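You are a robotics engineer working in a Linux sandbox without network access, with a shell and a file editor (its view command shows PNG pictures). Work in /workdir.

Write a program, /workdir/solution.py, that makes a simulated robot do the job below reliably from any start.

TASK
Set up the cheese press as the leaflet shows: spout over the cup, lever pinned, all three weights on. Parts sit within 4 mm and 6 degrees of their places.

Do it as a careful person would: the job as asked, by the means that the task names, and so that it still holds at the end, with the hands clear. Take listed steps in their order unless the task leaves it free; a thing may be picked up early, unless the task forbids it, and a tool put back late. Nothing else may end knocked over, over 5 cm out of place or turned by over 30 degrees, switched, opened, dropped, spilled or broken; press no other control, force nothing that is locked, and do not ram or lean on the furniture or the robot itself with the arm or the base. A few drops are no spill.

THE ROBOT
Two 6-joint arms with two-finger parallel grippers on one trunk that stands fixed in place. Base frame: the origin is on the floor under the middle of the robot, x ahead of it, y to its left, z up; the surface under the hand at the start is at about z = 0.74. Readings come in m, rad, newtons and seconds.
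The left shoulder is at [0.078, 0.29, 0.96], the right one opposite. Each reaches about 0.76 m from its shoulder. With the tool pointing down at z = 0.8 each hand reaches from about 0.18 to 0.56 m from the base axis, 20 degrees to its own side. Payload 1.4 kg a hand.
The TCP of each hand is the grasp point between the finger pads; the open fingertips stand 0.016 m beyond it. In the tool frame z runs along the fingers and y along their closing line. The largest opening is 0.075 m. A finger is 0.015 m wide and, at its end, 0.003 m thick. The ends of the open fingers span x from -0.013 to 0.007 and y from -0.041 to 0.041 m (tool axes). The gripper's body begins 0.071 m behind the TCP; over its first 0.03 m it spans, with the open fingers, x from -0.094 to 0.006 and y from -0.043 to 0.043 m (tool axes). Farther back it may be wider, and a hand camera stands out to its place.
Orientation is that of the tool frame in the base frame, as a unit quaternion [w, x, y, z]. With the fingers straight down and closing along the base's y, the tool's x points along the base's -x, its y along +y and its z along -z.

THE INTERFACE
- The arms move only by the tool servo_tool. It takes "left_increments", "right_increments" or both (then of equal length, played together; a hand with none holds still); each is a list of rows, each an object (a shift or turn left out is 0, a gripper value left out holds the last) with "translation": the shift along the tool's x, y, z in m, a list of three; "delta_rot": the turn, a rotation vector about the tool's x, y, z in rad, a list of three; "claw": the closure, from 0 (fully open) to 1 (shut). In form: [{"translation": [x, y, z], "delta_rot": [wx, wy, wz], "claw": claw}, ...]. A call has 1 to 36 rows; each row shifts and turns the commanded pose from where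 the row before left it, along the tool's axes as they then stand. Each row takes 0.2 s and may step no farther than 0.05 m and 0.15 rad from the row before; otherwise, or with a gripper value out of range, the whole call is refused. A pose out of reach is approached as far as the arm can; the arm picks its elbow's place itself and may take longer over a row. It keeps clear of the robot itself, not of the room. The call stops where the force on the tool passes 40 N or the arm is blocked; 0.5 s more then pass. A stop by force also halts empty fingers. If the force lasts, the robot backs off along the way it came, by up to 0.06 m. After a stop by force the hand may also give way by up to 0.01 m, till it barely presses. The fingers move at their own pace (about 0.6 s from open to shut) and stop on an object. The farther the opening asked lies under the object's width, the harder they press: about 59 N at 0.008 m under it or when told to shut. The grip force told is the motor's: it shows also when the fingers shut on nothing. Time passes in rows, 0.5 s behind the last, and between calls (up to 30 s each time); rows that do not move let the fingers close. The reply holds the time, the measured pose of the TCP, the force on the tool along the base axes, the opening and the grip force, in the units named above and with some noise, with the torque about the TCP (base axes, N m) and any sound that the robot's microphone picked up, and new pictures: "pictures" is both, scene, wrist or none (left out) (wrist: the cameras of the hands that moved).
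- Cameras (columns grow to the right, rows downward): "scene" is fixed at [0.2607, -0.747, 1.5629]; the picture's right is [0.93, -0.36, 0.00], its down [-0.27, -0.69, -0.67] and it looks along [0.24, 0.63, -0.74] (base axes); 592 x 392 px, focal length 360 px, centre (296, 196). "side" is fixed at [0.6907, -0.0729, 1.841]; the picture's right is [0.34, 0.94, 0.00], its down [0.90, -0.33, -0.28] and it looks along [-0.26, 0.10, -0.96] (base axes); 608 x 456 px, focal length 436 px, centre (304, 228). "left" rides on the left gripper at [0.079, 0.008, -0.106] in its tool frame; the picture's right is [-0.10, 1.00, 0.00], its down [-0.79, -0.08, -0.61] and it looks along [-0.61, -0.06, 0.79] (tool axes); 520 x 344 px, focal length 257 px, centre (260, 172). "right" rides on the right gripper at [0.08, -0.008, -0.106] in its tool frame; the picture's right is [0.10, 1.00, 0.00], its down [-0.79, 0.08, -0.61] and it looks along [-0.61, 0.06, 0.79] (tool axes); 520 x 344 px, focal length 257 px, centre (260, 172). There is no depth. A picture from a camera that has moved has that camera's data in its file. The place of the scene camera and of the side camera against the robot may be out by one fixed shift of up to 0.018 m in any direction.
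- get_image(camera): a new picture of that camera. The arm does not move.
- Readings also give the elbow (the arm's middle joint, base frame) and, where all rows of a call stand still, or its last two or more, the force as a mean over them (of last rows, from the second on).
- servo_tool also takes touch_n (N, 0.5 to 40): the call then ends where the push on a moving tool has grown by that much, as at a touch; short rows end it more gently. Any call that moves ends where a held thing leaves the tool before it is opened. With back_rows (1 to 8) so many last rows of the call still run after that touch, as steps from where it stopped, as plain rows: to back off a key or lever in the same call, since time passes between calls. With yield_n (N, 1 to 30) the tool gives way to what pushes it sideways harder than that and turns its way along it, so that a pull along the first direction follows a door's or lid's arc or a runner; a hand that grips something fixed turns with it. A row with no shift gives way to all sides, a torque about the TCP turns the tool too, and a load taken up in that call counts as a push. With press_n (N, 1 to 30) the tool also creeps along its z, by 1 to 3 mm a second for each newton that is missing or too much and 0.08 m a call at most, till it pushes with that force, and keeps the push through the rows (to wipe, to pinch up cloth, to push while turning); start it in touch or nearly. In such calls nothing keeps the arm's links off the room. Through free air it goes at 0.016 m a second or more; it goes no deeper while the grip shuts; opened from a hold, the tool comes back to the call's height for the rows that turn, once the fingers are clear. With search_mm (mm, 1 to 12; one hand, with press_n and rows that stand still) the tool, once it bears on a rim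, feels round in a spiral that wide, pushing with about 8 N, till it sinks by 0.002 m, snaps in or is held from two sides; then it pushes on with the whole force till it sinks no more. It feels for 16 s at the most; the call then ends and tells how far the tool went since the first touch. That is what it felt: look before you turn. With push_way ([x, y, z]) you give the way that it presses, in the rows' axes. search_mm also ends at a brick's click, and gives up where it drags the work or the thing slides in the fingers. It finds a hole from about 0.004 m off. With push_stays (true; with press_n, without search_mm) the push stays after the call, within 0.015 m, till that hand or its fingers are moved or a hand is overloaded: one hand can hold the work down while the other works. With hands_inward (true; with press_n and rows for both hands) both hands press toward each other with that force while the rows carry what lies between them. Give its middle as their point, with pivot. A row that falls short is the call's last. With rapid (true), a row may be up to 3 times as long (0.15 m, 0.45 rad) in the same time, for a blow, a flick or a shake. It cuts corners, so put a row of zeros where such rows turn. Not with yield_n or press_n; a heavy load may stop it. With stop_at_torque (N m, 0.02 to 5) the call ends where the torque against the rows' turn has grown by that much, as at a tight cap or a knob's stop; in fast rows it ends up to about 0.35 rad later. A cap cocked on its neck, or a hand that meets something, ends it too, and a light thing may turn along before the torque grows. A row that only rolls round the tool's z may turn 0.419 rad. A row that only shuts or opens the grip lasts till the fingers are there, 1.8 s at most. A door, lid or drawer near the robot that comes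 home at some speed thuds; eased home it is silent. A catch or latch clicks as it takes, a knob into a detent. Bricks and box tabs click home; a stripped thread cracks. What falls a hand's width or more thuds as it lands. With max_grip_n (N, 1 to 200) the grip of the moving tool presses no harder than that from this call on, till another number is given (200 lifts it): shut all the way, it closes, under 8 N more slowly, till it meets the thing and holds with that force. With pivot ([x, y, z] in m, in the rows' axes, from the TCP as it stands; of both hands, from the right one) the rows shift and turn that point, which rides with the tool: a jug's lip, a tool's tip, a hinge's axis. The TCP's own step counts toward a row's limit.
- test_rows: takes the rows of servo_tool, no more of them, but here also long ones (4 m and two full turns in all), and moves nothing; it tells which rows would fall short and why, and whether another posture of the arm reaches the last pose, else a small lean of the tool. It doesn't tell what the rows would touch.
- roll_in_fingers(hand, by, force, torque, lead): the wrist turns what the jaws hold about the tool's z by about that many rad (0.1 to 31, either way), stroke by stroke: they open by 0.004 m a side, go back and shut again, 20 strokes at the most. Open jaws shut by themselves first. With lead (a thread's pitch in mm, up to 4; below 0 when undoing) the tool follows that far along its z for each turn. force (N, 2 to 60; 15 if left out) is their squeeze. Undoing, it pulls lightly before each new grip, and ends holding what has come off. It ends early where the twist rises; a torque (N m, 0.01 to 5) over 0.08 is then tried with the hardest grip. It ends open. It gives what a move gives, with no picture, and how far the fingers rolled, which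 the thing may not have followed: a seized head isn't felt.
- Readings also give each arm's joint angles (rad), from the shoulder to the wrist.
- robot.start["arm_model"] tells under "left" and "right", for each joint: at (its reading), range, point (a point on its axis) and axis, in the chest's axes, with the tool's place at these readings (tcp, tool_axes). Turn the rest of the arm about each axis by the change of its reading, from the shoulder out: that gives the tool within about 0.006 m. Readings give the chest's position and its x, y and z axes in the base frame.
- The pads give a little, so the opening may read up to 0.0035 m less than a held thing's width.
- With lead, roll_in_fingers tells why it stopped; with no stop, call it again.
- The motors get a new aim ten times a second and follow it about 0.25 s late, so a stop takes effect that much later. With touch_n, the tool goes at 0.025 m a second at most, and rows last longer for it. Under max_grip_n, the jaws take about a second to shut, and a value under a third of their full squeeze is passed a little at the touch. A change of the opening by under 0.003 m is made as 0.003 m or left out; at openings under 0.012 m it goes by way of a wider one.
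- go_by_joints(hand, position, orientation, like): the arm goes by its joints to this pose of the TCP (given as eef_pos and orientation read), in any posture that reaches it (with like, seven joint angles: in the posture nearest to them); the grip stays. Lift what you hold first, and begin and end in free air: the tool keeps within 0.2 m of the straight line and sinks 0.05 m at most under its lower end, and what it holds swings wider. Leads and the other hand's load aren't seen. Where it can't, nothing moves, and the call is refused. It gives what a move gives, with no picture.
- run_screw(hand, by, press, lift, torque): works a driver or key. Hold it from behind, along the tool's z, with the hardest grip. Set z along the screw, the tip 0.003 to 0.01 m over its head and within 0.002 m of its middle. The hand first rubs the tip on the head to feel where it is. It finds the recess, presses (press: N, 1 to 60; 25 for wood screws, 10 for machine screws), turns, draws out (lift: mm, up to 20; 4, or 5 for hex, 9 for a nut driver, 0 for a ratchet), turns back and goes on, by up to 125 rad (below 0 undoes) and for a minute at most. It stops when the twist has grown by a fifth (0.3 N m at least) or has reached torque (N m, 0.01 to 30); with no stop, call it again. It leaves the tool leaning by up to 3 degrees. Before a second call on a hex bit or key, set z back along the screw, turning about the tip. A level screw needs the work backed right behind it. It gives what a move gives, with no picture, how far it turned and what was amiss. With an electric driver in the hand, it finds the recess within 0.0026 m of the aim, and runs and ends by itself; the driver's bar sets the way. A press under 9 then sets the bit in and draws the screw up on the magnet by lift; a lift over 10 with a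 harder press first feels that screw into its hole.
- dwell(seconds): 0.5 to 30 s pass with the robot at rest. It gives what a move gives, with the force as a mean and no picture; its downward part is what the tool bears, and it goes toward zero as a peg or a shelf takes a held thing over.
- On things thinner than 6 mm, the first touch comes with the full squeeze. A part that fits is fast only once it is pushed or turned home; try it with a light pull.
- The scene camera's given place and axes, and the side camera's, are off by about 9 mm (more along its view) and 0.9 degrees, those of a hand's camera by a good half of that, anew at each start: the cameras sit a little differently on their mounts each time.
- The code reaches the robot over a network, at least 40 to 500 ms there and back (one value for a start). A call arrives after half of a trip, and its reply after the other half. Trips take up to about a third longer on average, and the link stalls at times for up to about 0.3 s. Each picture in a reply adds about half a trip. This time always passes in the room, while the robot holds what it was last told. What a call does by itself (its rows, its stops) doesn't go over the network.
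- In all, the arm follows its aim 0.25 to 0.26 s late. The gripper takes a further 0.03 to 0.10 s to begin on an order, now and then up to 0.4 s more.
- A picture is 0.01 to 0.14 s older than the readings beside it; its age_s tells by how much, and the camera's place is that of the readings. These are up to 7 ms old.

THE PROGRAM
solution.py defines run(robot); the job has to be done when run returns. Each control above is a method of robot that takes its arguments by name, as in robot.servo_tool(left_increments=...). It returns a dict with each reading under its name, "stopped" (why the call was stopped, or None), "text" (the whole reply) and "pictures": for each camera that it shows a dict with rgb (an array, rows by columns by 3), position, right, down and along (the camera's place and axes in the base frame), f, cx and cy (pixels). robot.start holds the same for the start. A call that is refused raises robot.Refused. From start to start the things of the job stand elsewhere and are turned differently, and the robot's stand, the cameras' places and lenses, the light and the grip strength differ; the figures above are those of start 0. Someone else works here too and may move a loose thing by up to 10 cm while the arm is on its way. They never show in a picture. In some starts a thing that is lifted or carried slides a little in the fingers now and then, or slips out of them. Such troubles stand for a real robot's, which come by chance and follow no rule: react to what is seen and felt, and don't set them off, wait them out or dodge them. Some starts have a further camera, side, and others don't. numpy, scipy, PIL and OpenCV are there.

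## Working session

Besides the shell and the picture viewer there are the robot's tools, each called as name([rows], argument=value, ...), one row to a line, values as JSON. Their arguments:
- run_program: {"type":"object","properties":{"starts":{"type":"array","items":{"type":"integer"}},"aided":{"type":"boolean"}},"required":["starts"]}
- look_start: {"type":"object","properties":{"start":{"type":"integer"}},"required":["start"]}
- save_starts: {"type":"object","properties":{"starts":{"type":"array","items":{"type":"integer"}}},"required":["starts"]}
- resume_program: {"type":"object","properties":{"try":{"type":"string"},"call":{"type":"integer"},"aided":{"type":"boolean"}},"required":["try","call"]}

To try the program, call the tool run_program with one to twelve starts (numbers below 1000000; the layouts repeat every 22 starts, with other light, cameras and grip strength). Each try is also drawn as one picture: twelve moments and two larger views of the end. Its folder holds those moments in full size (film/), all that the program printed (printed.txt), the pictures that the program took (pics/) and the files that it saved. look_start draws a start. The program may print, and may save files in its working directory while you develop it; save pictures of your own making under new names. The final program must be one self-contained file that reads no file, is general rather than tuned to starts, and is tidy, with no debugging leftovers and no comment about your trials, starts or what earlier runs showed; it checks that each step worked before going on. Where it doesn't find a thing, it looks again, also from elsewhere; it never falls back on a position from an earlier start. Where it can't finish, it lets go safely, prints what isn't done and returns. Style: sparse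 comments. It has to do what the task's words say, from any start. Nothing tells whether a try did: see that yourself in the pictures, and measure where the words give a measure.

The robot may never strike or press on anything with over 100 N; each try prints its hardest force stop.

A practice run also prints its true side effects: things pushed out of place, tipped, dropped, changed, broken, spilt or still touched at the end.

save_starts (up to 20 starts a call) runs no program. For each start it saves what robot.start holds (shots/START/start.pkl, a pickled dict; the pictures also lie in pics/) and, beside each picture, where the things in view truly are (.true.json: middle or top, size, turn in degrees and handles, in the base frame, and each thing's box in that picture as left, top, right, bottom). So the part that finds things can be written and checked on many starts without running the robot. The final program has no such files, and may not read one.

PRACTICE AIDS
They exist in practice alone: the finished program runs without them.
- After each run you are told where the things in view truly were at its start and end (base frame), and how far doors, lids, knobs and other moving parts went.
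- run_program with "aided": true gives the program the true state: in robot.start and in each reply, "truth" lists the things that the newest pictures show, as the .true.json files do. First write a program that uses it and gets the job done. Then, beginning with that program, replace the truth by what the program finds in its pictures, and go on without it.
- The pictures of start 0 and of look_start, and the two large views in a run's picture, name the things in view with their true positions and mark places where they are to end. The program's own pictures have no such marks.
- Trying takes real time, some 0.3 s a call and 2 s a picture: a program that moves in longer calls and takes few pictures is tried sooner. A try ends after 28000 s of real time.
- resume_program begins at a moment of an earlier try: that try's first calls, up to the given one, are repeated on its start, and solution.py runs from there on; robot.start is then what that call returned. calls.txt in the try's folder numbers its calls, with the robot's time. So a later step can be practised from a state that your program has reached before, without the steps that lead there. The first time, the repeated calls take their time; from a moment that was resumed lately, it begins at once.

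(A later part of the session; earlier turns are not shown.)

```bash
cd /workdir && cat src/i_pilot.py src/a_geometry.py
```

```text
# ------------------------------------------------------- moving and looking

MOST_LEAD = np.r_[[0.016] * 3, [0.06] * 3]


def apart(A, B):
    """Shift and turn from A to B, along the room's axes."""
    return np.r_[B[:3, 3] - A[:3, 3], twist_of(B @ inv(A))[3:]]


def led(T, lead):
    return pose(T[..., :3, 3] + lead[..., :3], nudge(lead)[..., :3, :3] @ T[..., :3, :3])


def within_limits(arm, poses):
    return chain(arm.side, np.clip(joints_for(arm.side, np.array(poses)), LOW + 0.02, HIGH - 0.02))[6]


def viewpoints(arm, points, near, far, n=5000):
    """Postures in which the camera has one of the points in the free part of its picture."""
    random = arm.world.random
    H = heading(*random.uniform((-120, 0, -110), (120, 105, 110), (n, 3)).T)
    spots = unit(np.c_[random.uniform((-0.5, -0.45), (0.5, -0.12), (n, 2)), np.ones(n)]) * random.uniform(near, far, (n, 1))
    spots = (H[:, :3, :3] @ apply(arm.camera.local, spots)[..., None])[..., 0]
    Q = arm.solve(pose(random.choice(points, n) - spots) @ H)
    return Q[(slack(Q) > 0.2) & (np.abs(Q[:, 4] - HALF) < 1.0)]


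class Pilot:
    def __init__(self, robot):
        self.robot, self.world = robot, World(robot.start)
        self.views = []

    def servo(self, paths, opening=None, **options):
        """Plays the commanded poses of one arm or both, and comes to rest."""
        paths, rows = {arm: np.concatenate([[arm.command], within_limits(arm, poses)]) for arm, poses in paths.items()}, {}
        for arm, poses in paths.items():
            rows[arm] = [{'translation': t[:3].tolist(), 'delta_rot': t[3:].tolist()}
                         for t in twist_of(inv(poses[:-1]) @ poses[1:])] + [{}]
            if opening is not None:
                rows[arm][0]['claw'] = float(np.clip(1 - opening / WIDEST, 0, 1))
        for part in np.array_split(np.arange(len(poses)), 1 + (len(poses) - 1) // 36):
            try:
                reply = self.robot.servo_tool(**{arm.name + '_increments': [rows[arm][i] for i in part] for arm in rows}, **options)
            except self.robot.Refused as refusal:
                raise Trouble(refusal)
            fault = reply['stopped'] or any('reach' in key for key in reply) and 'out of reach'
            for arm in self.world.arms:
                arm.width = reply[arm.name + '_width']
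            for arm, poses in paths.items():
                arm.read(reply, joints_for(arm.side, poses[part]))
                arm.command = poses[min(part[-1] + 1, len(poses) - 1)]
                if fault:
                    arm.command, arm.lead, arm.drag = arm.reading, np.zeros(6), np.zeros(6)
            if fault:
                raise Trouble(fault)

    def grip(self, arm, opening, **options):
        self.servo({arm: [arm.command]}, opening, **options)

    def travel(self, arm, goal, opening=None, make_way=True):
        """Goes by a free way to a posture."""
        width, other = arm.width if opening is None else opening, self.world.other(arm)
        if slack(goal) <= 0:
            raise Trouble('out of reach')
        stops = route(arm, goal, width)
        if stops is None and make_way and not other.held and not other.parked:
            self.travel(other, other.home, WIDEST, False)
            stops = route(arm, goal, width)
        if stops is None:
            raise Trouble('no free way')
        Q = np.concatenate([np.linspace(a, b, 30, endpoint=False) for a, b in zip([arm.q] + stops, stops)] + [[goal]])
        T = chain(arm.side, Q)[6]
        tips = apply(T @ arm.held.local, arm.held.shape.skin[:4]) if arm.held else T[:, None, :3, 3]
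        effort = np.maximum.reduce([norm(np.diff(T[:, :3, 3], axis=0), axis=1) / 0.032,
                                    norm(np.diff(tips, axis=0), axis=2).max(1) / 0.04,
                                    turn_of(inv(T[:-1]) @ T[1:]) / 0.11, np.abs(np.diff(Q, axis=0)).max(1) / 0.12])
        done = np.r_[0, np.cumsum(effort)]
        effort = effort * (1 + np.exp(-done[:-1]) + 1.5 * np.exp(done[1:] - done[-1])) * (1.25 if arm.held else 1)
        done = np.r_[0, np.cumsum(effort + 1e-9)]
        times = np.linspace(0, done[-1], 2 + int(done[-1]))[1:]
        Q = np.stack([np.interp(times, done, column) for column in Q.T], 1)
        fading = np.outer(np.exp(-times / 4), apart(arm.aim(arm.q), arm.command))
        try:
            self.servo({arm: led(arm.aim(Q), fading)}, opening)
        except Trouble:
            arm.barred.append(Q[min(norm(Q - arm.q, axis=1).argmin() + 2, len(Q) - 1)])
            raise
        arm.barred = []
        arm.lead = np.clip(0.7 * apart(arm.aim(arm.q), arm.command), -MOST_LEAD / 2, MOST_LEAD / 2)

    def park(self, arm):
        other = self.world.other(arm)
        if not arm.held and not arm.parked:
            try:
                self.travel(arm, arm.home, WIDEST)
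            except Trouble:
                if other.held:
                    self.travel(other, other.home)
                self.travel(arm, arm.home, WIDEST)

    def shove(self, moves, step=0.004):
        """Moves tools straight through true poses, at each of which they push with a force at a point of theirs."""
        paths = {arm: [arm.command] for arm in moves[0]}
        for move in moves:
            aims = {arm: led(arm.aim(arm.solve(T), *push), arm.lead) for arm, (T, *push) in move.items()}
            change = norm(np.reshape([apart(paths[arm][-1], aims[arm]) for arm in aims], (-1, 2, 3)), axis=2)
            for arm, aim in aims.items():
                paths[arm] += list(between(paths[arm][-1], aim, 1 + int((change / (step, 0.06)).max())))
        self.servo({arm: poses[1:] for arm, poses in paths.items()})

    def glide(self, arm, T, learn=0.7, step=0.014):
        """Moves the tool straight toward a true pose, and learns by how much the command has to lead."""
        self.shove([{arm: (T,)}], step)
        arm.lead = np.clip(arm.lead + learn * (apart(arm.aim(arm.q), arm.command) - arm.lead), -MOST_LEAD, MOST_LEAD)

    def bring(self, arm, T, within, marks=np.zeros((1, 3)), most=4, weights=np.ones((3, 3)) * np.eye(3)):
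        """Glides until the marks, given in the tool's frame, are near enough to where the pose T has them."""
        for _ in range(most):
            miss = norm((apply(arm.tool, marks) - apply(T, marks)) @ weights, axis=1).max()
            if miss < within and turn_of(inv(T) @ arm.tool) < 1.2 * DEG:
                return
            self.glide(arm, T)
        if norm(arm.tool[:3, 3] - T[:3, 3]) > 0.012:
            raise Trouble('the hand is held up')

    def snap(self, arm):
        view = View(self.world, arm, self.robot.get_image(camera=arm.name)['pictures'][arm.name])
        self.views = self.views[-11:] + [view]
        return view

    def follow(self, view, thing, closely):
        """Tracks a thing in a picture, allowing for some slip if it isn't just where it was."""
        if thing.holder:
            thing.loosen(spread((0.3, 0.05, 0.3), (0.1, 0.4, 0.1)), thing.holder.tool)
            slip = finger_slip(thing)
        else:
            turn, lift = min(12, 0.6 / thing.shape.radius), 0.1 if thing is self.world.base else 1
            slip = about_middle(thing.shape, thing.pose, spread((7, 7, 1.5 * lift), (lift, lift, turn)))
            slip *= 0.06 if thing.fitted else 1
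        return track(view, thing, slip, 0.78 if closely else 0.35)

    def look(self, arm, *wanted):
        """Takes a picture and brings the known things up to date; gives those that were seen."""
        view, seen = self.snap(arm), []
        eye = view.pose[:3, 3]
        things = sorted(self.world.known(), key=lambda t: norm(t.middle - eye) / t.shape.radius ** 0.5)
        for thing in things:
            if thing in wanted or len(seen) < 6 and norm(thing.middle - eye) < 0.55:
                state = self.follow(view, thing, thing in wanted)
                seen += [thing] * bool(state)
                if state and thing.kind == 'lever':
                    thing.votes = min(thing.votes + holes_agree(view, thing), 40)
                gone = state is False and (thing in wanted or len(view.shows(thing.middle[None], [])))
                if gone and not thing.holder and not thing.fitted:
                    self.mislay(thing)
        view.pose = arm.camera.pose
        return seen

    def mislay(self, thing):
        thing.known = False

    def view_from(self, arm, Q, rate, keep_off=None, most=70):
        """Goes to the free posture among Q that has the best rating; tells whether there was one."""
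        Q = Q[:600]
        Q = Q[Room(arm).clearance(Q, WIDEST) > 0.024]
        if keep_off is not None and len(Q):
            Q = Q[gaps_between(body_beads(arm.frames(Q), WIDEST), GIRTH, *keep_off) > 0.026]
        Q = Q[:most]
        rates = np.array([rate(Eye(self.world, arm, T, WIDEST), q) for T, q in zip(arm.frames(Q)[6], Q)])
        rates = rates * np.exp(-0.08 * norm((Q - arm.q) * PACE, axis=1))
        for i in np.argsort(-rates)[:3]:
            if rates[i] > 0:
                with suppress(Trouble):
                    self.travel(arm, Q[i], WIDEST, False)
                    return True
        return False

    def overhead(self, arm, points, near, far):
        """Viewpoints at which the hand stays above anything that may stand on the table."""
        Q = viewpoints(arm, points, near, far, 9000)
        T = arm.frames(Q)[6]
        return Q[(lowest(arm, Q) > CRUISE + 0.01) & (T[:, 0, 3] < 0.62) & (T[:, 2, 2] < -0.6)]

    def calibrate(self, arm):
        """Learns the arm's errors from the base of the press, seen in unlike postures."""
        base, used = self.world.base, []

        def rate(eye, q):
            novelty = min([1.3] + [norm((q - p) * (0.7, 1, 1, 1, 1.3, 1)) for p in used])
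            return min(eye.sight(base.shape, base.pose, eye.screens(base), 60).weight.sum(), 700) * novelty

        for x, y, yaw, pitch in ((0.4, 0.08, 25, 16), (0.42, 0.02, 30, 28), (0.34, 0.14, 15, 20), (0.44, 0.2, 45, 28)) * 2:
            if not base.known:
                self.travel(arm, joints_for(arm.side, pose((x, -arm.side * y, 1.03)) @ heading(arm.side * yaw, pitch)), WIDEST)
            elif not self.view_from(arm, self.overhead(arm, [base.middle - 0.05 * UP], 0.28, 0.42), rate):
                continue
            view = self.snap(arm)
            if not (base.known and track(view, base, least=0.6)):
                base.known = False
                if not (find([view], base, roughly=True) and track(view, base)):
                    continue
                used = used[:2]
            used.append(arm.q)
            if len(used) == 5:
                break
        if len(used) < 3:
            raise Trouble('the base of the press was not found')

    def scan(self, arm, cells, wanted):
        """Takes the picture that shows most of the places which are still wanted."""
        def shown(eye):
            index = eye.shows(cells, eye.screens())
            return index, np.minimum(0.38 / norm(cells[index] - eye.pose[:3, 3], axis=1), 1.1) ** 3

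        def rate(eye, _):
            index, sharpness = shown(eye)
            return np.minimum(wanted[index], 1) @ sharpness

        points = cells[(wanted > 0.5 * wanted.max()) & (arm.side * cells[:, 1] < 0.15)]
        if not len(points) or not self.view_from(arm, self.overhead(arm, points, 0.28, 0.45), rate):
            return False
        self.look(arm)
        index, sharpness = shown(self.views[-1])
        wanted[index] *= np.exp(-0.9 * sharpness)
        return True

    def survey(self):
        world = self.world
        cells = grid(np.arange(0.19, 0.82, 0.04), np.arange(-0.56, 0.57, 0.04), [TABLE + 0.012])
        wanted, views = np.ones(len(cells)), []
        for arm in world.arms:
            find_mount(View(world, arm, self.robot.start['pictures'][arm.name]))
        self.park(world.left)
        for arm in world.arms[::-1]:
            self.calibrate(arm)
            views.append(self.views[-1])
            for _ in range(5):
                if not world.base.known:
                    self.calibrate(arm)
                if self.scan(arm, cells, wanted):
                    views.append(self.views[-1])
            self.park(arm)
        world.top = Top(views)
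        things = list(world.things.values())
        for thing in things * 2:
            if not thing.known:
                find(views, thing)
        for thing in things:
            if not thing.known:
                with suppress(Trouble):
                    self.seek(thing, earlier=views)

    def seek(self, thing, near=None, earlier=()):
        """Looks for a thing, first near where it was and then everywhere, until it is found."""
        world, views = self.world, list(earlier)
        cells = grid(np.arange(0.17, 0.86, 0.035), np.arange(-0.6, 0.61, 0.035), [TABLE + 0.012])
        cells = cells[world.top.beyond(cells) < 0]
        wanted = 0.1 + (0 * cells[:, 0] if near is None else np.exp(-(norm(cells[:, :2] - near[:2], axis=1) / 0.13) ** 2))
        if near is None and earlier:
            wanted += Clues(views, thing).hints(cells)
        for count in range(10):
            free = [arm for arm in world.arms if not arm.held]
            arm = max(free, key=lambda arm: wanted ** 2 @ np.exp(-3 * arm.side * cells[:, 1]))
            self.park(world.other(arm))
            if self.scan(arm, cells, wanted):
                views = views[-5:] + self.views[-1:]
                for other in world.things.values():
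                    if other is world.base and not other.known:
                        other.known = regain(views[-1], other)
                    if not other.known:
                        find(views if views[1:] else self.views[-2:], other, near if count < 3 and other is thing else None)
            if thing.known:
                return
        raise Trouble('it is not to be found')
"""Assembles the cheese press with two arms, guided by the hand cameras."""
import functools
import itertools
import math
from collections import namedtuple
from contextlib import suppress

import cv2
import numpy as np
from scipy.linalg import block_diag
from scipy.sparse.csgraph import dijkstra
from scipy.spatial import ConvexHull
from scipy.spatial.distance import cdist
from scipy.spatial.transform import Rotation

MM = 1e-3
DEG = math.pi / 180
TABLE = 0.74
UP = np.array([0.0, 0.0, 1.0])
EYE = np.eye(4)
norm = np.linalg.norm


class Trouble(Exception):
    """A step did not work out."""


# ---------------------------------------------------------------- geometry

def rot(axis, angle):
    """Poses that turn about a coordinate axis; angle may be an array."""
    angle = np.asarray(angle, float)
    T = np.zeros(angle.shape + (4, 4))
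    a, b = (axis + 1) % 3, (axis + 2) % 3
    T[..., axis, axis] = T[..., 3, 3] = 1
    T[..., a, a] = T[..., b, b] = np.cos(angle)
    T[..., b, a] = np.sin(angle)
    T[..., a, b] = -T[..., b, a]
    return T


def pose(p=(0, 0, 0), R=None):
    p = np.asarray(p, float)
    R = np.eye(3) if R is None else R
    T = np.zeros(np.broadcast_shapes(p.shape[:-1], R.shape[:-2]) + (4, 4))
    T[..., :3, :3], T[..., :3, 3], T[..., 3, 3] = R, p, 1
    return T


def shift(x=0.0, y=0.0, z=0.0):
    return pose((x * MM, y * MM, z * MM))


def inv(T):
    R = np.swapaxes(T[..., :3, :3], -1, -2)
    return pose(-(R @ T[..., :3, 3:])[..., 0], R)


def apply(T, P):
    if T.ndim == 2:
        return P @ T[:3, :3].T + T[:3, 3]
    return P @ np.swapaxes(T[..., :3, :3], -1, -2) + T[..., None, :3, 3]


def nudge(twist):
    twist = np.asarray(twist, float)
    return pose(twist[..., :3], Rotation.from_rotvec(twist[..., 3:].copy()).as_matrix())


def twist_of(T):
    return np.concatenate([T[..., :3, 3], Rotation.from_matrix(T[..., :3, :3].copy()).as_rotvec()], -1)


def turn_of(T):
    return np.arccos(np.clip((T[..., 0, 0] + T[..., 1, 1] + T[..., 2, 2] - 1) / 2, -1, 1))


def skew(v):
    K = np.zeros(np.shape(v)[:-1] + (3, 3))
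    K[..., 0, 1], K[..., 0, 2], K[..., 1, 2] = -v[..., 2], v[..., 1], -v[..., 0]
    return K - np.swapaxes(K, -1, -2)


def adjoint(T):
    A = np.zeros((6, 6))
    A[:3, :3] = A[3:, 3:] = T[:3, :3]
    A[:3, 3:] = skew(T[:3, 3]) @ T[:3, :3]
    return A


def unit(v):
    return v / (norm(v, axis=-1, keepdims=True) + 1e-12)


def grid(*axes):
    return np.stack(np.meshgrid(*axes, indexing='ij'), -1).reshape(-1, len(axes)).astype(float)


def between(A, B, n):
    """Poses on the straight way from A to B, without A."""
    return A @ nudge(np.outer(np.arange(1, n + 1) / n, twist_of(inv(A) @ B)))


# -------------------------------------------------------------- kinematics

HALF = math.pi / 2
LOW = np.array([-2.583, -1.536, 0.24, -1.536, 0.035, -2.059])
HIGH = np.array([3.019, 2.059, 3.054, 1.536, 3.107, 2.059])
UPPER, FORE, BEND, DROP = 0.264, math.hypot(0.245, 0.06), math.atan2(0.245, 0.06), 0.074
DOWN = rot(1, math.pi)
FLANGE = DOWN @ shift(44, 0, 166.3)


def heading(yaw, pitch, roll=0.0):
    """A tool pointing down, pitched forward and yawed, then rolled about its fingers; in degrees."""
    return rot(2, yaw * DEG) @ rot(1, -pitch * DEG) @ DOWN @ rot(2, roll * DEG)


def chain(side, q):
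    """The six link frames and the tool frame."""
    q = np.moveaxis(np.asarray(q, float), -1, 0)
    steps = [(shift(60, -300 * side, 960), rot(2, side * q[0])), (shift(20), rot(1, q[1])),
             (shift(z=264), rot(1, q[2] - HALF)), (shift(245, 0, 60), rot(1, q[3] - HALF)),
             (shift(z=-74), rot(0, -side * (q[4] - HALF))), (EYE, rot(2, -side * q[5]))]
    frames, T = [], EYE
    for offset, turn in steps:
        T = T @ offset @ turn
        frames.append(T)
    return frames + [T @ FLANGE]


def joints_for(side, T):
    """Inverse kinematics; toward a pose that is too far away, the arm is all but stretched."""
    W = T @ inv(FLANGE)
    w = W[..., :3, 3] - [0.06, -0.3 * side, 0.96]
    azimuth = np.arctan2(w[..., 1], w[..., 0])
    M = rot(2, -azimuth)[..., :3, :3] @ W[..., :3, :3]
    sway = np.arcsin(np.clip(-M[..., 1, 2], -1, 1))
    pitch = np.arctan2(M[..., 0, 2], M[..., 2, 2])
    roll = np.arctan2(M[..., 1, 0], M[..., 1, 1])
    r = np.hypot(w[..., 0], w[..., 1]) - 0.02 + DROP * np.sin(pitch)
    z = w[..., 2] + DROP * np.cos(pitch)
    k = np.clip((r * r + z * z - UPPER ** 2 - FORE ** 2) / (2 * UPPER * FORE), -0.99, 0.986)
    fold = np.arccos(k)
    shoulder = np.arctan2(r, z) - np.arctan2(FORE * np.sin(fold), UPPER + FORE * k)
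    elbow = fold - BEND + HALF
    return np.stack([side * azimuth, shoulder, elbow, pitch - shoulder - elbow + math.pi,
                     HALF - side * sway, -side * roll], -1)


def hinges(side):
    return zip((2, 1, 1, 1, 0, 2), (side, 1, 1, 1, -side, -side))


def jacobian(side, frames):
    """Twist of the tool, in its own frame, for each joint."""
    back = inv(frames[6])
    return np.stack([sign * adjoint(back @ T)[:, 3 + axis] for T, (axis, sign) in zip(frames, hinges(side))], 1)


def twisting(side, frames, force, point, link=6):
    """The torque that a force at a point of some link puts on each joint."""
    at = frames[link][..., :3, :] @ np.r_[point, 1]
    return np.stack([(j <= link) * sign * (np.cross(at - T[..., :3, 3], force) * T[..., :3, axis]).sum(-1)
                     for j, (T, (axis, sign)) in enumerate(zip(frames, hinges(side)))], -1)


def slack(q):
    """Distance from the nearest joint limit or singular posture."""
    room = np.minimum(q - LOW, HIGH - q) - [0, 0, 0.21, 0, 0.2, 0]
    ahead = UPPER * np.sin(q[..., 1]) - FORE * np.cos(q[..., 1] + q[..., 2] + BEND) + DROP * np.sin(q[..., 1:4].sum(-1))
    return np.nan_to_num(np.minimum(room.min(-1), 5 * (ahead - 0.03)), nan=-1.0)
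```

```bash
cd /workdir && cat src/c_world.py src/d_body.py dev/hooks.py
```

```text
# ----------------------------- one Kalman filter over both arms and all things

def spread(mm, degrees):
    return np.diag(np.r_[np.broadcast_to(mm, 3) * MM, np.broadcast_to(degrees, 3) * DEG] ** 2)


class Frame:
    """A pose that rides on a parent frame; six states hold its error."""

    def __init__(self, world, local, cov, parent=None):
        self.world, self.local, self.parent = world, local, parent
        self.slot = world.reserve(cov)
        world.frames.append(self)

    @property
    def pose(self):
        return self.parent.pose @ self.local if self.parent else self.local

    def sway(self):
        """Twist of this frame for each state of the filter."""
        J = adjoint(inv(self.local)) @ self.parent.sway() if self.parent else np.zeros((6, len(self.world.cov)))
        J[:, self.slot] += np.eye(6)
        return J

    def sway_against(self, other):
        return self.sway() - adjoint(inv(self.pose) @ other.pose) @ other.sway() if other else self.sway()

    def doubt(self, other=None):
        J = self.sway_against(other)
        return J @ self.world.cov @ J.T

    def correct(self, step):
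        self.local = self.local @ nudge(step[self.slot])

    def remap(self, J):
        F = np.eye(J.shape[1])
        F[self.slot] = J
        self.world.cov = F @ self.world.cov @ F.T

    def loosen(self, cov, axes=None):
        """Allows for a motion, given along the axes of another pose."""
        if axes is not None:
            A = adjoint(inv(self.pose) @ axes)
            cov = A @ cov @ A.T
        self.world.cov[self.slot, self.slot] += cov

    def attach(self, parent):
        self.remap(self.sway_against(parent))
        self.local, self.parent = inv(parent.pose) @ self.pose if parent else self.pose, parent

    def reset(self, local, cov, parent=None):
        self.world.cov[self.slot] = self.world.cov[:, self.slot] = 0
        self.world.cov[self.slot, self.slot] = cov
        self.local, self.parent = local, parent


class Thing(Frame):
    def __init__(self, world, name, kind):
        super().__init__(world, EYE, spread(1, 1))
        self.name, self.kind, self.shape = name, kind, SHAPES[kind]
        self.known = self.fitted = self.awkward = False
        self.share, self.votes = None, 0.0
        self.turns = rot(1 if kind == 'pin' else 2, np.linspace(0, 2 * math.pi, SYMMETRY.get(kind, 1), endpoint=False))

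    @property
    def middle(self):
        return apply(self.pose, self.shape.middle)

    @property
    def holder(self):
        return self.parent if isinstance(self.parent, Arm) else None

    @property
    def reversed(self):
        """Whether the pictures speak for its lying end for end."""
        return self.votes < -8

    def unsettle(self, mm, degrees):
        self.loosen(spread(mm, degrees), pose(self.middle))


LINK_MASSES = [(1, (0, 0, 0.13), 1.3), (2, (0.12, 0, 0.055), 1.0), (3, (0.02, 0, -0.05), 0.85), (6, (-0.04, 0, -0.1), 0.6)]
PLAYING, PLAY = [0, 4], np.array([0.14, 0.09]) * DEG
STIFFNESS = np.array([80, 80, 80, 10, 10, 10])
FRICTION, TURNABOUT = np.array([2, 7, 3.5, 4, 6, 3]) * 1e-3, 0.003
DRIFT = spread(0.85, 0.14)


class Arm(Frame):
    """The true tool frame: joint offsets, backlash, sag, a shifted and leaning foot, and a drifting rest."""

    def __init__(self, world, name, start):
        super().__init__(world, EYE, DRIFT)
        self.name, self.side = name, 1 if name == 'right' else -1
        self.play, self.drag, self.held, self.q = np.zeros(2), np.zeros(6), None, None
        frames = chain(self.side, np.delete(start[name + '_joint angles'], 2))
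        self.foot, self.rest = pose(frames[0][:3, 3]), self.torques(frames)
        self.errors = np.r_[np.zeros(6), PLAY * 0.75, 0.8e-3, 0.4e-3, 4e-3, 0, 0, 0, 0, -0.5 * DEG, 0]
        L = np.diag(np.r_[np.array([0.5, 0.6, 0.9, 3.8, 2.2, 3.8]) * DEG, PLAY / 3, 0.4e-3, 1.2e-3, 3e-3,
                          [6 * MM] * 3, 0.3 * DEG, 0.5 * DEG, 0])
        L[11:14, :6] = -frames[6][:3, :3] @ jacobian(self.side, frames)[:3] @ L[:6, :6]
        self.error_slot = world.reserve(L @ L.T)
        self.read(start)
        self.command, self.lead, self.barred = self.reading, np.zeros(6), []
        self.home = joints_for(self.side, pose((0.29, -0.44 * self.side, 1.03)) @ heading(0, 10))
        picture = start['pictures'][name]
        axes = Rotation.from_matrix(np.c_[picture['right'], picture['down'], picture['along']]).as_matrix()
        mount = inv(chain(self.side, self.q)[6]) @ pose(picture['position'], axes)
        self.camera = Frame(world, mount, spread((3.5, 3.5, 6.5), 0.35), self)
        self.lens = picture['f'], np.array([picture['cx'], picture['cy']]) - 0.5, np.array(picture['rgb'].shape[1::-1])
        logs = np.log(cv2.blur(picture['rgb'], (7, 7))[::4, ::4].reshape(-1, 3) + 4.0)
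        green = logs[:, 1] - np.maximum(logs[:, 0], logs[:, 2] + 0.1)
        self.table = np.median(logs[green > np.percentile(green, 85)], 0).astype(np.float32)

    def read(self, reply, passed=()):
        q = np.delete(reply[self.name + '_joint angles'], 2)
        frames = chain(self.side, q)
        w, x, y, z = reply[self.name + '_orientation']
        told = pose(reply[self.name + '_eef_pos'], Rotation.from_quat([x, y, z, w]).as_matrix())
        trust = np.array([3.5] * 3 + [0.7] * 3)
        J = jacobian(self.side, frames) * trust[:, None]
        q = q + np.linalg.solve(J.T @ J + np.eye(6), J.T @ (trust * twist_of(inv(frames[6]) @ told)))
        for step in np.diff(passed, axis=0):
            self.drag = np.clip(self.drag + step / FRICTION, -1, 1)
        if self.q is not None:
            self.travel([np.where(np.abs(p - q) > 0.012, p, np.nan) for p in passed] + [q])
        self.q, self.width = q, reply[self.name + '_width']
        self.reading = chain(self.side, q)[6]
        self.refresh()

    def travel(self, path):
        last, length = self.q, 0.0
        for q in path:
            q = np.where(np.isnan(q), last, q)
            self.play = np.clip(self.play - (q - last)[PLAYING] / PLAY, -1, 1)
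            last, length = q, length + norm(q - last)
        keep = math.exp(-length / 1.5)
        self.local = nudge(keep * twist_of(self.local))
        self.world.cov[self.slot] *= keep
        self.world.cov[:, self.slot] *= keep
        self.loosen((1 - keep ** 2) * DRIFT + spread(0.12, 0.03))

    def load(self, frames):
        """The torques that bear the held thing."""
        if not self.held:
            return np.zeros(6)
        return twisting(self.side, frames, 9.81 * MASS[self.held.kind] * UP, apply(self.held.local, self.held.shape.centre))

    def torques(self, frames):
        """Gravity's torque on the three joints that bear most of it."""
        own = sum(twisting(self.side, frames, -9.81 * mass * UP, at, link) for link, at, mass in LINK_MASSES)
        return (own - self.load(frames))[1:4]

    def aim(self, q, force=np.zeros(3), point=np.zeros(3)):
        """The poses to command so that the soft joints come to the postures q, bear the load and push with a force."""
        frames, drags = chain(self.side, q), [self.drag]
        for step in np.diff(np.vstack([self.q, q]), axis=0):
            drags.append(np.clip(drags[-1] + step / TURNABOUT, -1, 1))
        torques = self.load(frames) + twisting(self.side, frames, force, point)
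        return chain(self.side, q + torques / STIFFNESS + FRICTION * np.reshape(drags[1:], q.shape))[6]

    def refresh(self):
        self.gains = np.eye(6, 11)
        self.gains[PLAYING, [6, 7]] = self.play
        self.gains[[1, 2, 3], [8, 9, 10]] = self.torques(chain(self.side, self.q)) - self.rest
        self.offset = self.gains @ self.errors[:11]
        self.lean = self.foot @ nudge(self.errors[11:]) @ inv(self.foot)
        self.links = self.frames(self.q)
        self.tool = self.links[6] @ self.local

    def frames(self, q):
        return [self.lean @ T for T in chain(self.side, q + self.offset)]

    def solve(self, T):
        """Joint readings at which the tool truly stands at T."""
        return joints_for(self.side, inv(self.lean) @ T @ inv(self.local)) - self.offset

    @property
    def emptied(self):
        return self.width < max(self.gripped - 6 * MM, self.gripped / 2)

    @property
    def parked(self):
        return np.abs(self.q - self.home).max() < 0.1

    @property
    def pose(self):
        return self.tool

    def sway(self):
        J = super().sway()
        J[:, self.error_slot] = np.c_[jacobian(self.side, self.links) @ self.gains, adjoint(inv(self.tool) @ self.foot)]
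        return J

    def correct(self, step):
        super().correct(step)
        self.errors = self.errors + step[self.error_slot]
        self.refresh()


MASS = {'cup': 0.02, 'pan': 0.08, 'mold': 0.14, 'follower': 0.05, 'post': 0.09, 'bar': 0.09, 'plunger': 0.02,
        'lever': 0.05, 'pin': 0.04, 'spindle': 0.04, 'weight': 0.2}
SYMMETRY = {'cup': 24, 'mold': 24, 'follower': 24, 'post': 2, 'bar': 2, 'plunger': 2, 'pin': 6, 'spindle': 24, 'weight': 24}
NAMES = ['base', 'leaflet', 'bar', 'mold', 'pan', 'follower', 'lever', 'rack', 'post', 'cup', 'weight 1', 'weight 2',
         'weight 3', 'plunger', 'spindle', 'pin']  # in the order of searching: what a thing may be mistaken for comes first


class World:
    def __init__(self, start):
        self.cov, self.frames = np.zeros((0, 0)), []
        self.left, self.right = self.arms = [Arm(self, name, start) for name in ('left', 'right')]
        self.things = {name: Thing(self, name, name.split()[0]) for name in NAMES}
        self.base = self.things['base']
        self.random, self.top = np.random.default_rng(0), None

    def reserve(self, cov):
        n = len(self.cov)
        self.cov = np.pad(self.cov, (0, len(cov)))
        self.cov[n:, n:] = cov
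        return slice(n, len(self.cov))

    def known(self):
        return [thing for thing in self.things.values() if thing.known]

    def other(self, arm):
        return self.left if arm is self.right else self.right

    def learn(self, frame, other, information, gradient):
        """Takes in a measurement of the frame's twist against another frame, or against the room."""
        def relative():
            return inv(other.pose) @ frame.pose if other else frame.pose

        before, total = relative(), np.zeros(len(self.cov))
        for _ in range(4):
            J = frame.sway_against(other)
            across = self.cov @ J.T
            gain = across @ np.linalg.inv(np.eye(6) + information @ J @ across)
            step = gain @ (gradient - information @ (twist_of(inv(before) @ relative()) - J @ total)) - total
            total += step
            for each in self.frames:
                each.correct(step)
            if np.abs(step).max() < 0.004:
                break
        self.cov = self.cov - gain @ information @ across.T
        self.cov = (self.cov + self.cov.T) / 2

    def assume(self, frame, other, T, cov):
        """Takes in that the frame stands at the pose T, as nearly as cov says in its own axes."""
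        information = np.linalg.inv(cov)
        self.learn(frame, other, information, information @ twist_of(inv(frame.pose) @ T))


# ------------------------------------------- the robot's own room, as spheres

def beads(a, b, radius, n):
    return np.c_[np.linspace(a, b, n), np.full(n, radius)] * MM


FINGER = Shape(Block([(7, 0, 15), (-8, 0, 13.5), (7, 2, 14), (8, 6.3, -15), (8, 0, -15), (-28, 0, -15)], BLACK),
               Block([(8, 6.3, -15), (8, 0, -15), (-28, 0, -15), (9.5, 19.5, -51), (9.5, 19.5, -71), (9.5, 0, -71),
                      (-66, 0, -71), (-66, 19.5, -71)], BLACK), box((-94, 9), (-36, 20), (-95, -70), BLACK))
FINGER_OUTLINE = np.array([(-40, 0, -35), (-7.9, 0, 13.2), (5.2, 0, 14.7), (6.9, 2.1, 13.4), (8, 6.3, -15.1),
                           (9.7, 19.5, -51.1)]) * MM
FINGER_BEADS = np.concatenate([beads((front - r, r, z), (back + r, r, z), r, n) for z, r, front, back, n in [
    (14.5, 1.5, 6, -11, 5), (10.5, 2, 7.5, -13, 5), (5.5, 2.5, 7.5, -14, 5), (0, 3, 7.5, -18, 5), (-6, 4, 8, -23, 5),
    (-13, 5, 8, -29, 5), (-22, 6.5, 9, -36, 5), (-32, 8, 9, -45, 5), (-44, 10.5, 10, -56, 4), (-58, 13, 10, -80, 5),
    (-78, 12, 10, -96, 5)]])
HAND_BEADS = np.concatenate([beads((-10, y, -86), (-78, y, -86), 21, 4) for y in (-28, 0, 28)] + [
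    beads((-44, 0, -112), (-44, 0, -166), 42, 3), beads((10, 0, -122), (55, 0, -116), 15, 3),
    beads((82, -7, -109), (82, 7, -109), 19, 2)])
ARM_BEADS = [(1, beads((0, 0, 60), (0, 0, 264), 46, 5)), (2, beads((20, 0, 50), (245, 0, 60), 42, 6)),
             (3, beads((0, 0, -10), (35, 0, -74), 44, 3))]
SHELF = Shape(box((-110, 160), 435, (785, 880), DARK), rod(45, (0, 1700), DARK, shift(-40)))
HAND = np.r_[FINGER_BEADS, FINGER_BEADS * [1, -1, 1, 1], HAND_BEADS]
SPREADING = np.outer(np.repeat((0.5, -0.5, 0), (len(FINGER_BEADS), len(FINGER_BEADS), len(HAND_BEADS))), (0, 1, 0))
RADII = np.concatenate([b[:, 3] for _, b in ARM_BEADS] + [HAND[:, 3]])
LINKS, WIDEST = len(RADII) - len(HAND), 0.075
GIRTH = RADII + 0.016 * (np.arange(len(RADII)) < LINKS)  # as the robot's guard has the arms


def hand_beads(T, width):
    return apply(T, HAND[:, :3] + np.multiply.outer(width, SPREADING))


def body_beads(frames, width):
    """Centres of the spheres of a whole arm; those of the links come first."""
    return np.concatenate([apply(frames[link], b[:, :3]) for link, b in ARM_BEADS] + [hand_beads(frames[6], width)], -2)


def finger_poses(T, width):
    return [T @ np.diag([1.0, side, 1, 1]) @ pose((0, width / 2, 0)) for side in (1, -1)]

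import re, resource, pickle as _pickle, time as _time, traceback as _tb, os as _os
cv2.setNumThreads(1)
np.set_printoptions(precision=1, suppress=True, linewidth=200)
RESUME = UPTO = None
LIMIT, PATCH = 1500, ''
_NAME = {'cheese press base': 'base', 'guide post': 'post', 'cross bar': 'bar', 'plunger': 'plunger', 'press lever': 'lever', 'pivot pin': 'pin', 'weight spindle': 'spindle', 'iron weight': 'weight', 'follower': 'follower', 'whey cup': 'cup', 'curd mold': 'mold', 'drip pan': 'pan'}
_tap = None


def say(*a):
    if _tap and a[0] is not None: print('%4d %6.1f' % (_tap.n, _tap.clock), *a, file=_tap.text, flush=True)


class Tap:
    def __init__(s, robot):
        global _tap
        s.robot, s.start, s.Refused, s.n, s.clock, s.last = robot, robot.start, robot.Refused, 0, 0, robot.start
        s.f, s.text, _tap = open('log.pkl', 'wb'), open('log.txt', 'w'), s
        s.keep('start', {}, robot.start)

    def keep(s, *rec):
        _pickle.dump((s.n, *rec), s.f); s.f.flush()

    def __getattr__(s, name):
        def call(**k):
            if s.clock > LIMIT: raise SystemExit
            r = getattr(s.robot, name)(**k)
            s.n += 1; s.clock = r.get('clock', s.clock); s.last = {**s.last, **r}
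            s.keep(name, k, {**r, 'pictures': {c: {**p, 'rgb': cv2.imencode('.jpg', p['rgb'], [1, 97, cv2.IMWRITE_JPEG_SAMPLING_FACTOR, cv2.IMWRITE_JPEG_SAMPLING_FACTOR_444])[1]} for c, p in r.get('pictures', {}).items()}})
            extra = {x: v for x, v in r.items() if v and not x.startswith(('left_', 'right_', 'chest')) and x not in ('clock', 'text', 'pictures', 'truth') and 'allow a turn' not in x and not x.startswith('stop') or x == 'stopped' and v}
            if extra: say('   !!', name, extra)
            return r
        return call


def _wrap(owner, name, before=None, after=None):
    f = owner[name] if isinstance(owner, dict) else getattr(owner, name)
    def g(*a, **k):
        if before: say(before(*a, **k))
        t0 = _time.process_time()
        r = f(*a, **k)
        if after: say(after(r, *a, **k), '[%.1fs]' % (_time.process_time() - t0) if _time.process_time() - t0 > 1.5 else '')
        return r
    owner.__setitem__(name, g) if isinstance(owner, dict) else setattr(owner, name, g)


def _err(t):
    c = [np.array(x['centre']) for x in _tap.last.get('truth') or [] if _NAME.get(x['name']) == t.kind]
    if not c: return ''
    e = min((t.middle - x for x in c), key=norm) * 1e3
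    return '(%.1f %.1f %.1f)' % tuple(e) if norm(e) > 1.5 or t.holder else ''


def _looked(seen, job, arm, *wanted):
    w = job.world
    _tap.keep('look', arm.name, dict(cam=arm.camera.pose, tools=[a.tool for a in w.arms], beads=[body_beads(a.links, a.width) for a in w.arms], things={t.name: t.pose for t in w.known()}))
    return '    look %s ' % arm.name[0] + ' '.join('%s%s%.0f%s' % (t.name[:3], ':' if t in seen else '?', 100 * (getattr(t, 'share', 0) or 0), _err(t)) for t in w.things.values() if t in seen or t in wanted)


def _glid(r, job, arm, T, *a, **k):
    f = _tap.last[arm.name + '_contact_force']
    return '      glide %s off %s lead %s F %s' % (arm.name[0], apart(T, arm.tool) * 1e3, arm.lead[:3] * 1e3, np.array(f))


def _at(arm, T): return '%s (%.3f %.3f %.3f) pitch %.0f' % (arm.name, *T[:3, 3], math.acos(-T[2, 2]) / DEG)


_g = globals()
_wrap(Pilot, 'look', after=_looked)
_wrap(Pilot, 'glide', after=_glid)
_wrap(Pilot, 'travel', after=lambda r, j, arm, *a: '    travel ' + _at(arm, arm.tool))
_wrap(Pilot, 'grip', after=lambda r, j, arm, o, **k: '    grip %s %.1f -> %.1f mm %.0f N' % (arm.name, o * 1e3, arm.width * 1e3, _tap.last[arm.name + '_finger_force']))
_wrap(Pilot, 'mislay', lambda j, t: '  MISLAID ' + t.name)
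_wrap(Pilot, 'seek', lambda j, t, *a, **k: '  SEEK ' + t.name)
_wrap(_g, 'regain', after=lambda r, v, t: '  REGAIN %s %s' % (t.name, r))
_wrap(Job, 'inspect', lambda j: 'STEP inspect')
_wrap(Pilot, 'calibrate', after=lambda r, j, a: '  calibrated %s dq %s t %s base %s' % (a.name, a.errors[:6] / DEG, a.errors[11:14] * 1e3, _err(j.world.base)))
_wrap(_g, 'find', after=lambda r, v, t, *a, **k: '  find %s %s %s tilt %.0f %s %s' % (t.name, r, t.middle * 1e3, math.acos(min(1, t.pose[2, 2])) / DEG, _err(t) if r else '', ' '.join('%.2f/%.2f' % d for d in sorted(t.debug)[::-1][:3])))
_wrap(_g, 'plan', after=lambda m, t, *a, **k: '  plan %s: %s cost %.1f %s' % (t.name, m.kind, m.cost, _at(m.arm, t.pose @ m.first.grip)) if m else '  plan None')
_wrap(Job, 'recover', lambda j, t, e: '  TROUBLE %s: %s' % (t.name, e))
_wrap(Job, 'misfit', after=lambda r, j, t, s: '  misfit %s %.1f mm %.1f %.1f deg' % (t.name, r[0] * 1e3, r[1] / DEG, r[2] / DEG) if r[0] < .03 else None)
_wrap(Job, 'look_over', lambda j, t, *a: '  LOOK_OVER ' + t[0].name)
_wrap(PinFit, 'thread', lambda f: '  THREAD', lambda r, f: '  threaded %s %s' % (r, _fitlog(f)))
def _fitlog(f): return 'gap %.1f off %s F %s' % (f.gap * 1e3, apart(f.target(f.gap), f.arm.tool) * 1e3, np.array(_tap.last[f.arm.name + '_contact_force']))
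_wrap(Pilot, 'shove', after=lambda r, j, m, *a: '      shove F %s' % [np.array(_tap.last[x.name + '_contact_force']) for x in m[0]] if len(next(iter(m[-1].values()))) > 1 and next(iter(m[-1].values()))[1].any() else None)
_wrap(Fit, 'press', after=lambda r, f, *a: '      press %s %s' % (a, _fitlog(f)))
for _n in ('slide', 'tip_in', 'enter'): _wrap(Fit, _n, after=lambda r, f, *a, _n=_n: '    %s %s %s' % (_n, r, _fitlog(f)))
_wrap(Fit, 'run', lambda f: '  FIT %s %s' % (f.thing.name, f.arm.name))
_wrap(Fit, 'withdraw', lambda f: '  WITHDRAW %s gap %.1f' % (f.thing.name, f.gap * 1e3))
for _n in ('take', 'put_down', 'hand_over'): _wrap(Job, _n, lambda j, a, t, *x, _n=_n: '  %s %s %s' % (_n.upper(), t.name, a.name))


class _P(_pickle.Pickler):
    def persistent_id(s, o):
        if isinstance(o, type) and _g.get(o.__name__) is o and o.__module__ == Job.__module__: return 'c' + o.__name__
        if isinstance(o, Shape): return 's' + next(k for k, v in SHAPES.items() if v is o)
        if isinstance(o, (Tap, View)): return 'r'


class _U(_pickle.Unpickler):
    def persistent_load(s, i): return _g[i[1:]] if i[0] == 'c' else SHAPES[i[1:]] if i[0] == 's' else None


_mount = Job.mount


def _mount_saved(job, step, *a, **k):
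    if UPTO and not a and STEPS.index(step) >= UPTO: raise SystemExit
    with open('ck_%d_%.2f.pkl' % (_tap.n, _tap.clock), 'wb') as f: _P(f).dump((_tap.n, job))
    say('STEP', step.name + '(aside)' * bool(a))
    r = _mount(job, step, *a, **k)
    say('DONE' if r else 'FAILED', step.name)
    return r


Job.mount, _run, _clear, _Job = _mount_saved, run, Job.clear_the_way, Job


def run(robot):
    tap = Tap(robot)
    try:
        if robot.start['clock'] > 0:
            import glob
            found = [p for p in glob.glob('/workdir/runs/*_start%s/ck_*_*.pkl' % re.search(r'start(\d+)', _os.getcwd()).group(1)) if abs(float(p[:-4].split('_')[-1]) - robot.start['clock']) < 0.9]
            tap.n, job = min((_U(open(p, 'rb')).load() for p in ([RESUME] if RESUME else found)), key=lambda c: sum(norm(a.q - np.delete(robot.start[a.name + '_joint angles'], 2)) for a in c[1].world.arms))
            say('resume', robot.start['clock'], [norm(a.q - np.delete(robot.start[a.name + '_joint angles'], 2)) for a in job.world.arms])
            tap.clock = robot.start['clock']; exec(PATCH)
            job.robot, job.views = tap, []
            for a in job.world.arms: a.__dict__.setdefault('drag', np.zeros(6)); a.__dict__.setdefault('barred', [])
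            Job.survey, Job.__new__, Job.__init__ = (lambda j: None), (lambda c, r: job), (lambda j, r: None)
            type(job).clear_the_way = _clear if not job.world.things['cup'].fitted else lambda j: None
            _run(tap)
        else:
            _run(tap)
    except SystemExit:
        pass
    except Exception:
        say(_tb.format_exc()); print(_tb.format_exc()[-600:])
    say('END cpu %.0f mem %d' % (_time.process_time(), resource.getrusage(0).ru_maxrss / 1e3))
Thing.awkward = False
Thing.votes = 0
```

```bash
cd /workdir && cat t_mock.py rp.py lg.sh lf.sh build.py; cat t_drop.py
```

```text
"""t_mock.py L...: the whole job on a kinematic stand-in, without vision; prints troubles"""
from t_plan import *
import S as M, traceback
V=os.environ.get('V')
class Mock:
    class Refused(Exception): pass
    def __init__(s,job): s.job=job; s.clock=0; s.cmd={a:chain(a.side,a.q)[6] for a in job.world.arms}; s.width={a:.075 for a in job.world.arms}; s.q={a:a.q for a in job.world.arms}
    def servo_tool(s,max_grip_n=None,**k):
        r={'stopped':None}
        assert len({len(v) for v in k.values()})==1
        for a in s.cmd:
            for row in k.get(a.name+'_increments',[]):
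                t=np.r_[row.get('translation',[0]*3),row.get('delta_rot',[0]*3)]
                if norm(t[:3])>.05 or norm(t[3:])>.15: raise s.Refused('step %s'%t)
                s.cmd[a]=s.cmd[a]@nudge(t); q=joints_for(a.side,s.cmd[a])
                if not ((q>LOW)&(q<HIGH)).all(): r['reach']=1; break
                q=q-a.load(chain(a.side,q))/STIFFNESS; s.q[a]=q-np.clip(q-s.q[a],-FRICTION,FRICTION)
                f=getattr(s.job,'fit',None)
                if f and f.arm is a:
                    T=a.frames(s.q[a])[6]@a.local; gap=-(apply(inv(s.job.seat(f.step))@T,f.marks)-f.step.marks).mean(0)@f.step.way if a.held else 0
                    if -.02<gap<0 and norm((T@f.thing.local)[:3,3]-s.job.seat(f.step)[:3,3])<.02: s.q[a]=a.solve(pose(gap*f.way)@T)
                if 'claw' in row: s.width[a]=.075*(1-row['claw']) or s.job.expect
            T=chain(a.side,s.q[a])[6]; x,y,z,w=Rotation.from_matrix(T[:3,:3]).as_quat()
            r.update({a.name+'_joint angles':np.insert(s.q[a],2,0),a.name+'_eef_pos':T[:3,3],a.name+'_orientation':[w,x,y,z],a.name+'_width':s.width[a]})
        s.clock+=.2*len(next(iter(k.values())))+.9
        return r
class MJ(Job):
    def look(s,arm,*wanted):
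        for t in wanted: t.share=.9
        s.robot.clock+=.3; return list(wanted)
    def take(s,arm,thing,berth,*a):
        s.expect=berth.width; s.say('take',thing,arm); return super().take(arm,thing,berth,*a)
    def recover(s,thing,e): s.out.append('TROUBLE %s: %s @%s'%(thing.name,e,'<'.join(f.name for f in traceback.extract_tb(e.__traceback__)[:0:-1][:4]))); super().recover(thing,e)
    def put_down(s,arm,thing,*a): s.say('down',thing,arm); return super().put_down(arm,thing,*a)
    def seek(s,thing,*a): s.out.append('SEEK '+thing.name); thing.known=True
    def look_over(s,things,*a): return things
    def set_free(s,arm,berth,parent=None):
        t=arm.held; f=getattr(s,'fit',None); g=f and f.thing is t and f.gap
        T=t.pose; super().set_free(arm,berth,parent)
        if g and abs(g)<.004: t.local=inv(t.parent.pose)@pose(g*f.way)@T
    def say(s,what,thing,arm):
        if V: s.out.append('%s %s %s %.0f'%(what,thing.name[:3],arm.name[0],s.robot.clock))
    def mount(s,step,aside=False):
        if aside: s.out.append('ASIDE '+step.name)
        return super().mount(step,aside)
_run=Fit.run
def _r(s):
    s.job.fit=s
    try: return _run(s)
    finally: s.job.fit=None
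Fit.run=_r
_mv=Fit.move
Fit.move=lambda s,gap,offset=EYE,push=0.,sideways=np.zeros(3): _mv(s,gap,offset,push*1e-3,sideways*1e-3)
def mock(s):
    w=world_of(s); j=MJ.__new__(MJ); j.robot=type('R',(),{'start':tl.start(s)}); MJ.__init__(j,j.robot); j.world=w; j.out=[]
    for a in w.arms: a.command=a.reading=chain(a.side,a.q)[6]; a.width=.075
    j.robot=Mock(j); return j
if __name__=='__main__':
  for s in map(int,sys.argv[1:]):
    t0=time.process_time(); j=mock(s)
    for t in j.world.things.values():
        if not t.known and t.name!='rack': j.out.append('unknown '+t.name)
    try: j.assemble(); j.finish()
    except Trouble as e: j.out.append('STOP %s'%e)
    except Exception: j.out.append(traceback.format_exc()[-900:])
    o=[x for i,x in enumerate(j.out) if x not in j.out[:i]]
    print('L%d %.0fs cpu %.0f left %s | '%(s,j.robot.clock,time.process_time()-t0,[st.name for st in STEPS if not j.world.things[st.name].fitted][:1])+' | '.join(o),flush=True)
"""replay(run, ck, upto, old=True): feeds a dev run's logged replies to the program again; gives (globals, job). Log: TMP/log.txt"""
import sys, os, glob, pickle, types, cv2, numpy as np
from PIL import Image
TMP = os.environ.get('RP', '/tmp/rp')
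def records(d):
    f = open(f'/workdir/runs/{d}/log.pkl', 'rb')
    while True:
        try: yield pickle.load(f)
        except Exception: return
class End(SystemExit): pass
def replay(d, ck, upto, old=True, prep=None):
    pngs = sorted(p for p in glob.glob(f'/workdir/runs/{d}/pics/*.png') if '/000_' not in p)
    pngs.sort(key=lambda p: int(os.path.basename(p).split('_')[0]))
    calls, k = {}, 0
    for r in records(d):
        if r[1] == 'start': start = r[3]
        elif r[1] != 'look':
            calls[r[0]] = r[1:] + (k,); k += r[1] == 'get_image'
    pngs = pngs[len(pngs) - k:]
    src = open(f'/workdir/runs/{d}/solution.py').read() if old else ''.join(open(f).read() for f in sorted(glob.glob('/workdir/src/*.py'))) + open('/workdir/dev/hooks.py').read()
    os.makedirs(TMP, exist_ok=True); os.chdir(TMP); open('sol.py', 'w').write(src)
    M = types.ModuleType('sol'); sys.modules['sol'] = M; g = M.__dict__; exec(compile(src, TMP + '/sol.py', 'exec'), g)
    class Robot:
        class Refused(Exception): pass
        def __getattr__(s, name):
            def call(**kw):
                n = g['_tap'].n + 1
                for key, rows in kw.items():
                    for i, row in enumerate(rows if key.endswith('increments') else ()):
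                        if np.linalg.norm(row.get('translation', 0)) > .05 or np.linalg.norm(row.get('delta_rot', 0)) > .15: print('REFUSED', n, i, row); raise s.Refused('row')
                if n > upto or n not in calls or calls[n][0] != name or name == 'get_image' and calls[n][1] != kw:
                    s.pending = name, kw; print('replay ends before', n, name); raise End
                r = calls[n][2]
                if name == 'get_image': r = {**r, 'pictures': {c: {**p, 'rgb': np.array(Image.open(pngs[calls[n][3]]).convert('RGB'))} for c, p in r['pictures'].items()}}
                return r
            return call
    robot = Robot(); robot.start, robot.calls = start, calls
    tap = g['Tap'](robot); g['LIMIT'] = 1e9
    if prep: prep(g)
    try:
        if ck:
            tap.n, job = g['_U'](open(glob.glob(f'/workdir/runs/{d}/ck_{ck}_*')[0], 'rb')).load()
            job.robot, job.views = tap, []
            for a in job.world.arms: a.__dict__.setdefault('drag', np.zeros(6)); a.__dict__.setdefault('barred', [])
            if job.world.things['cup'].fitted: g['Job'].clear_the_way = lambda j: None
        else:
            job = g['Job'](tap); job.survey()
        job.assemble()
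    except End: pass
    except g['Trouble'] as e: print('Trouble', e)
    return g, job
if __name__ == '__main__':
    replay(sys.argv[1], int(sys.argv[2]), int(sys.argv[3]), len(sys.argv) < 5); os.system('cut -c1-200 ' + TMP + '/log.txt | tail -40')
#!/bin/bash
# lg.sh RUN [starts]: short story of a dev run
for d in /workdir/runs/$1_start${2:-*}; do echo "== $(basename $d)"; grep -E 'STEP|TROUBLE|FAILED|END|MISLAID|SEEK|!!|Error|REGAIN|WITHDRAW|PUT_DOWN|HAND_OVER' $d/log.txt | awk '{if($3=="STEP"){printf "\n%s@%s/%d ",$4,$1,$2}else{n=$1;$1="";$2="";gsub(/ +/," ");printf "|%s%s", n, substr($0,1,70)}}' | cut -c1-${W:-420}; echo; done
#!/bin/bash
# lf.sh RUN_startS from to keep-regex : log lines, only the named things
awk -v a=$2 -v b=$3 '$1>=a && $1<=b' /workdir/runs/$1/log.txt | python3 -c "
import sys,re
keep=sys.argv[1].split(',')
for l in sys.stdin:
    l=re.sub(r' (\w{3})[:?]\d+(\([^)]*\))?',lambda m:m.group(0) if m.group(1) in keep else '',l)
    l=re.sub(r'^ *(\d+) +(\d+)\.\d',r'\1',l); l=re.sub(r'\[ +','[',re.sub(' +',' ',l)).replace('. ',' ')
    if len(sys.argv)>2 and 'glide' in l: continue
    print(l.rstrip()[:200])
" ${4:-bas} $5
"""build.py [final | NAME]: concatenates src/*.py (+ dev/hooks.py + dev/NAME.py) into solution.py"""
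import sys,glob
def source(): return ''.join(open(f).read() for f in sorted(glob.glob('/workdir/src/*.py')))
if __name__=='__main__':
    s=source()
    if sys.argv[1]!='final':
        s+='\n\n'+open('/workdir/dev/hooks.py').read()
        for n in sys.argv[1:]:
            if '=' in n: s+='\n'+n+'\n'
            elif n!='dev': s+='\n\n'+open(f'/workdir/dev/{n}.py').read()
    compile(s,'solution.py','exec')
    open('/workdir/solution.py','w').write(s.rstrip()+'\n')
    print(len(s.splitlines()),'lines')
"""t_drop.py seed n kinds..: mounts parts from random resting poses in the mock"""
from t_mock import *
seed,n=int(sys.argv[1]),int(sys.argv[2]); rnd=np.random.default_rng(seed)
for name in sys.argv[3:]:
  for i in range(n):
    L=int(rnd.choice([l for l in range(22) if l not in (13,16,18)])); j=mock(L); w=j.world
    for st in STEPS:
        t=w.things[st.name]
        if st.name==name: break
        t.reset(st.at,spread(.1,.1),w.things[st.support]); t.fitted=True
    rests=resting_poses(t.shape); k=rnd.integers(len(rests))
    if os.environ.get('FALLEN'): k=rnd.choice(np.flatnonzero(rests[:,2,2]<.9))
    while True:
        T=pose((rnd.uniform(.26,.68),rnd.uniform(-.5,.5),TABLE))@rot(2,rnd.uniform(0,7))@rests[k]; P=apply(T,t.shape.probes)
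        if clearances(t,P)>.004 and P[:,0].min()>.21 and apply(inv(w.base.pose),T[:3,3])[1]<.06: break
    t.reset(T,spread(.5,.1)); t0=time.process_time(); M_V=True
    import t_mock; t_mock.V=1
    try: ok=j.mount(st)
    except Exception: ok=False; j.out.append(traceback.format_exc()[-600:])
    o=[x for i,x in enumerate(j.out) if x not in j.out[:i]]
    print('ok  ' if ok else 'FAIL',name,'L%d'%L,'at %.2f %.2f up %s'%(*apply(T,t.shape.middle)[:2],T[2,:3].round(1)),'yaw %.0f'%(math.atan2(T[1,2],T[0,2])/DEG),'cpu %.0f'%(time.process_time()-t0),' | '.join(o)[:170],flush=True)
```

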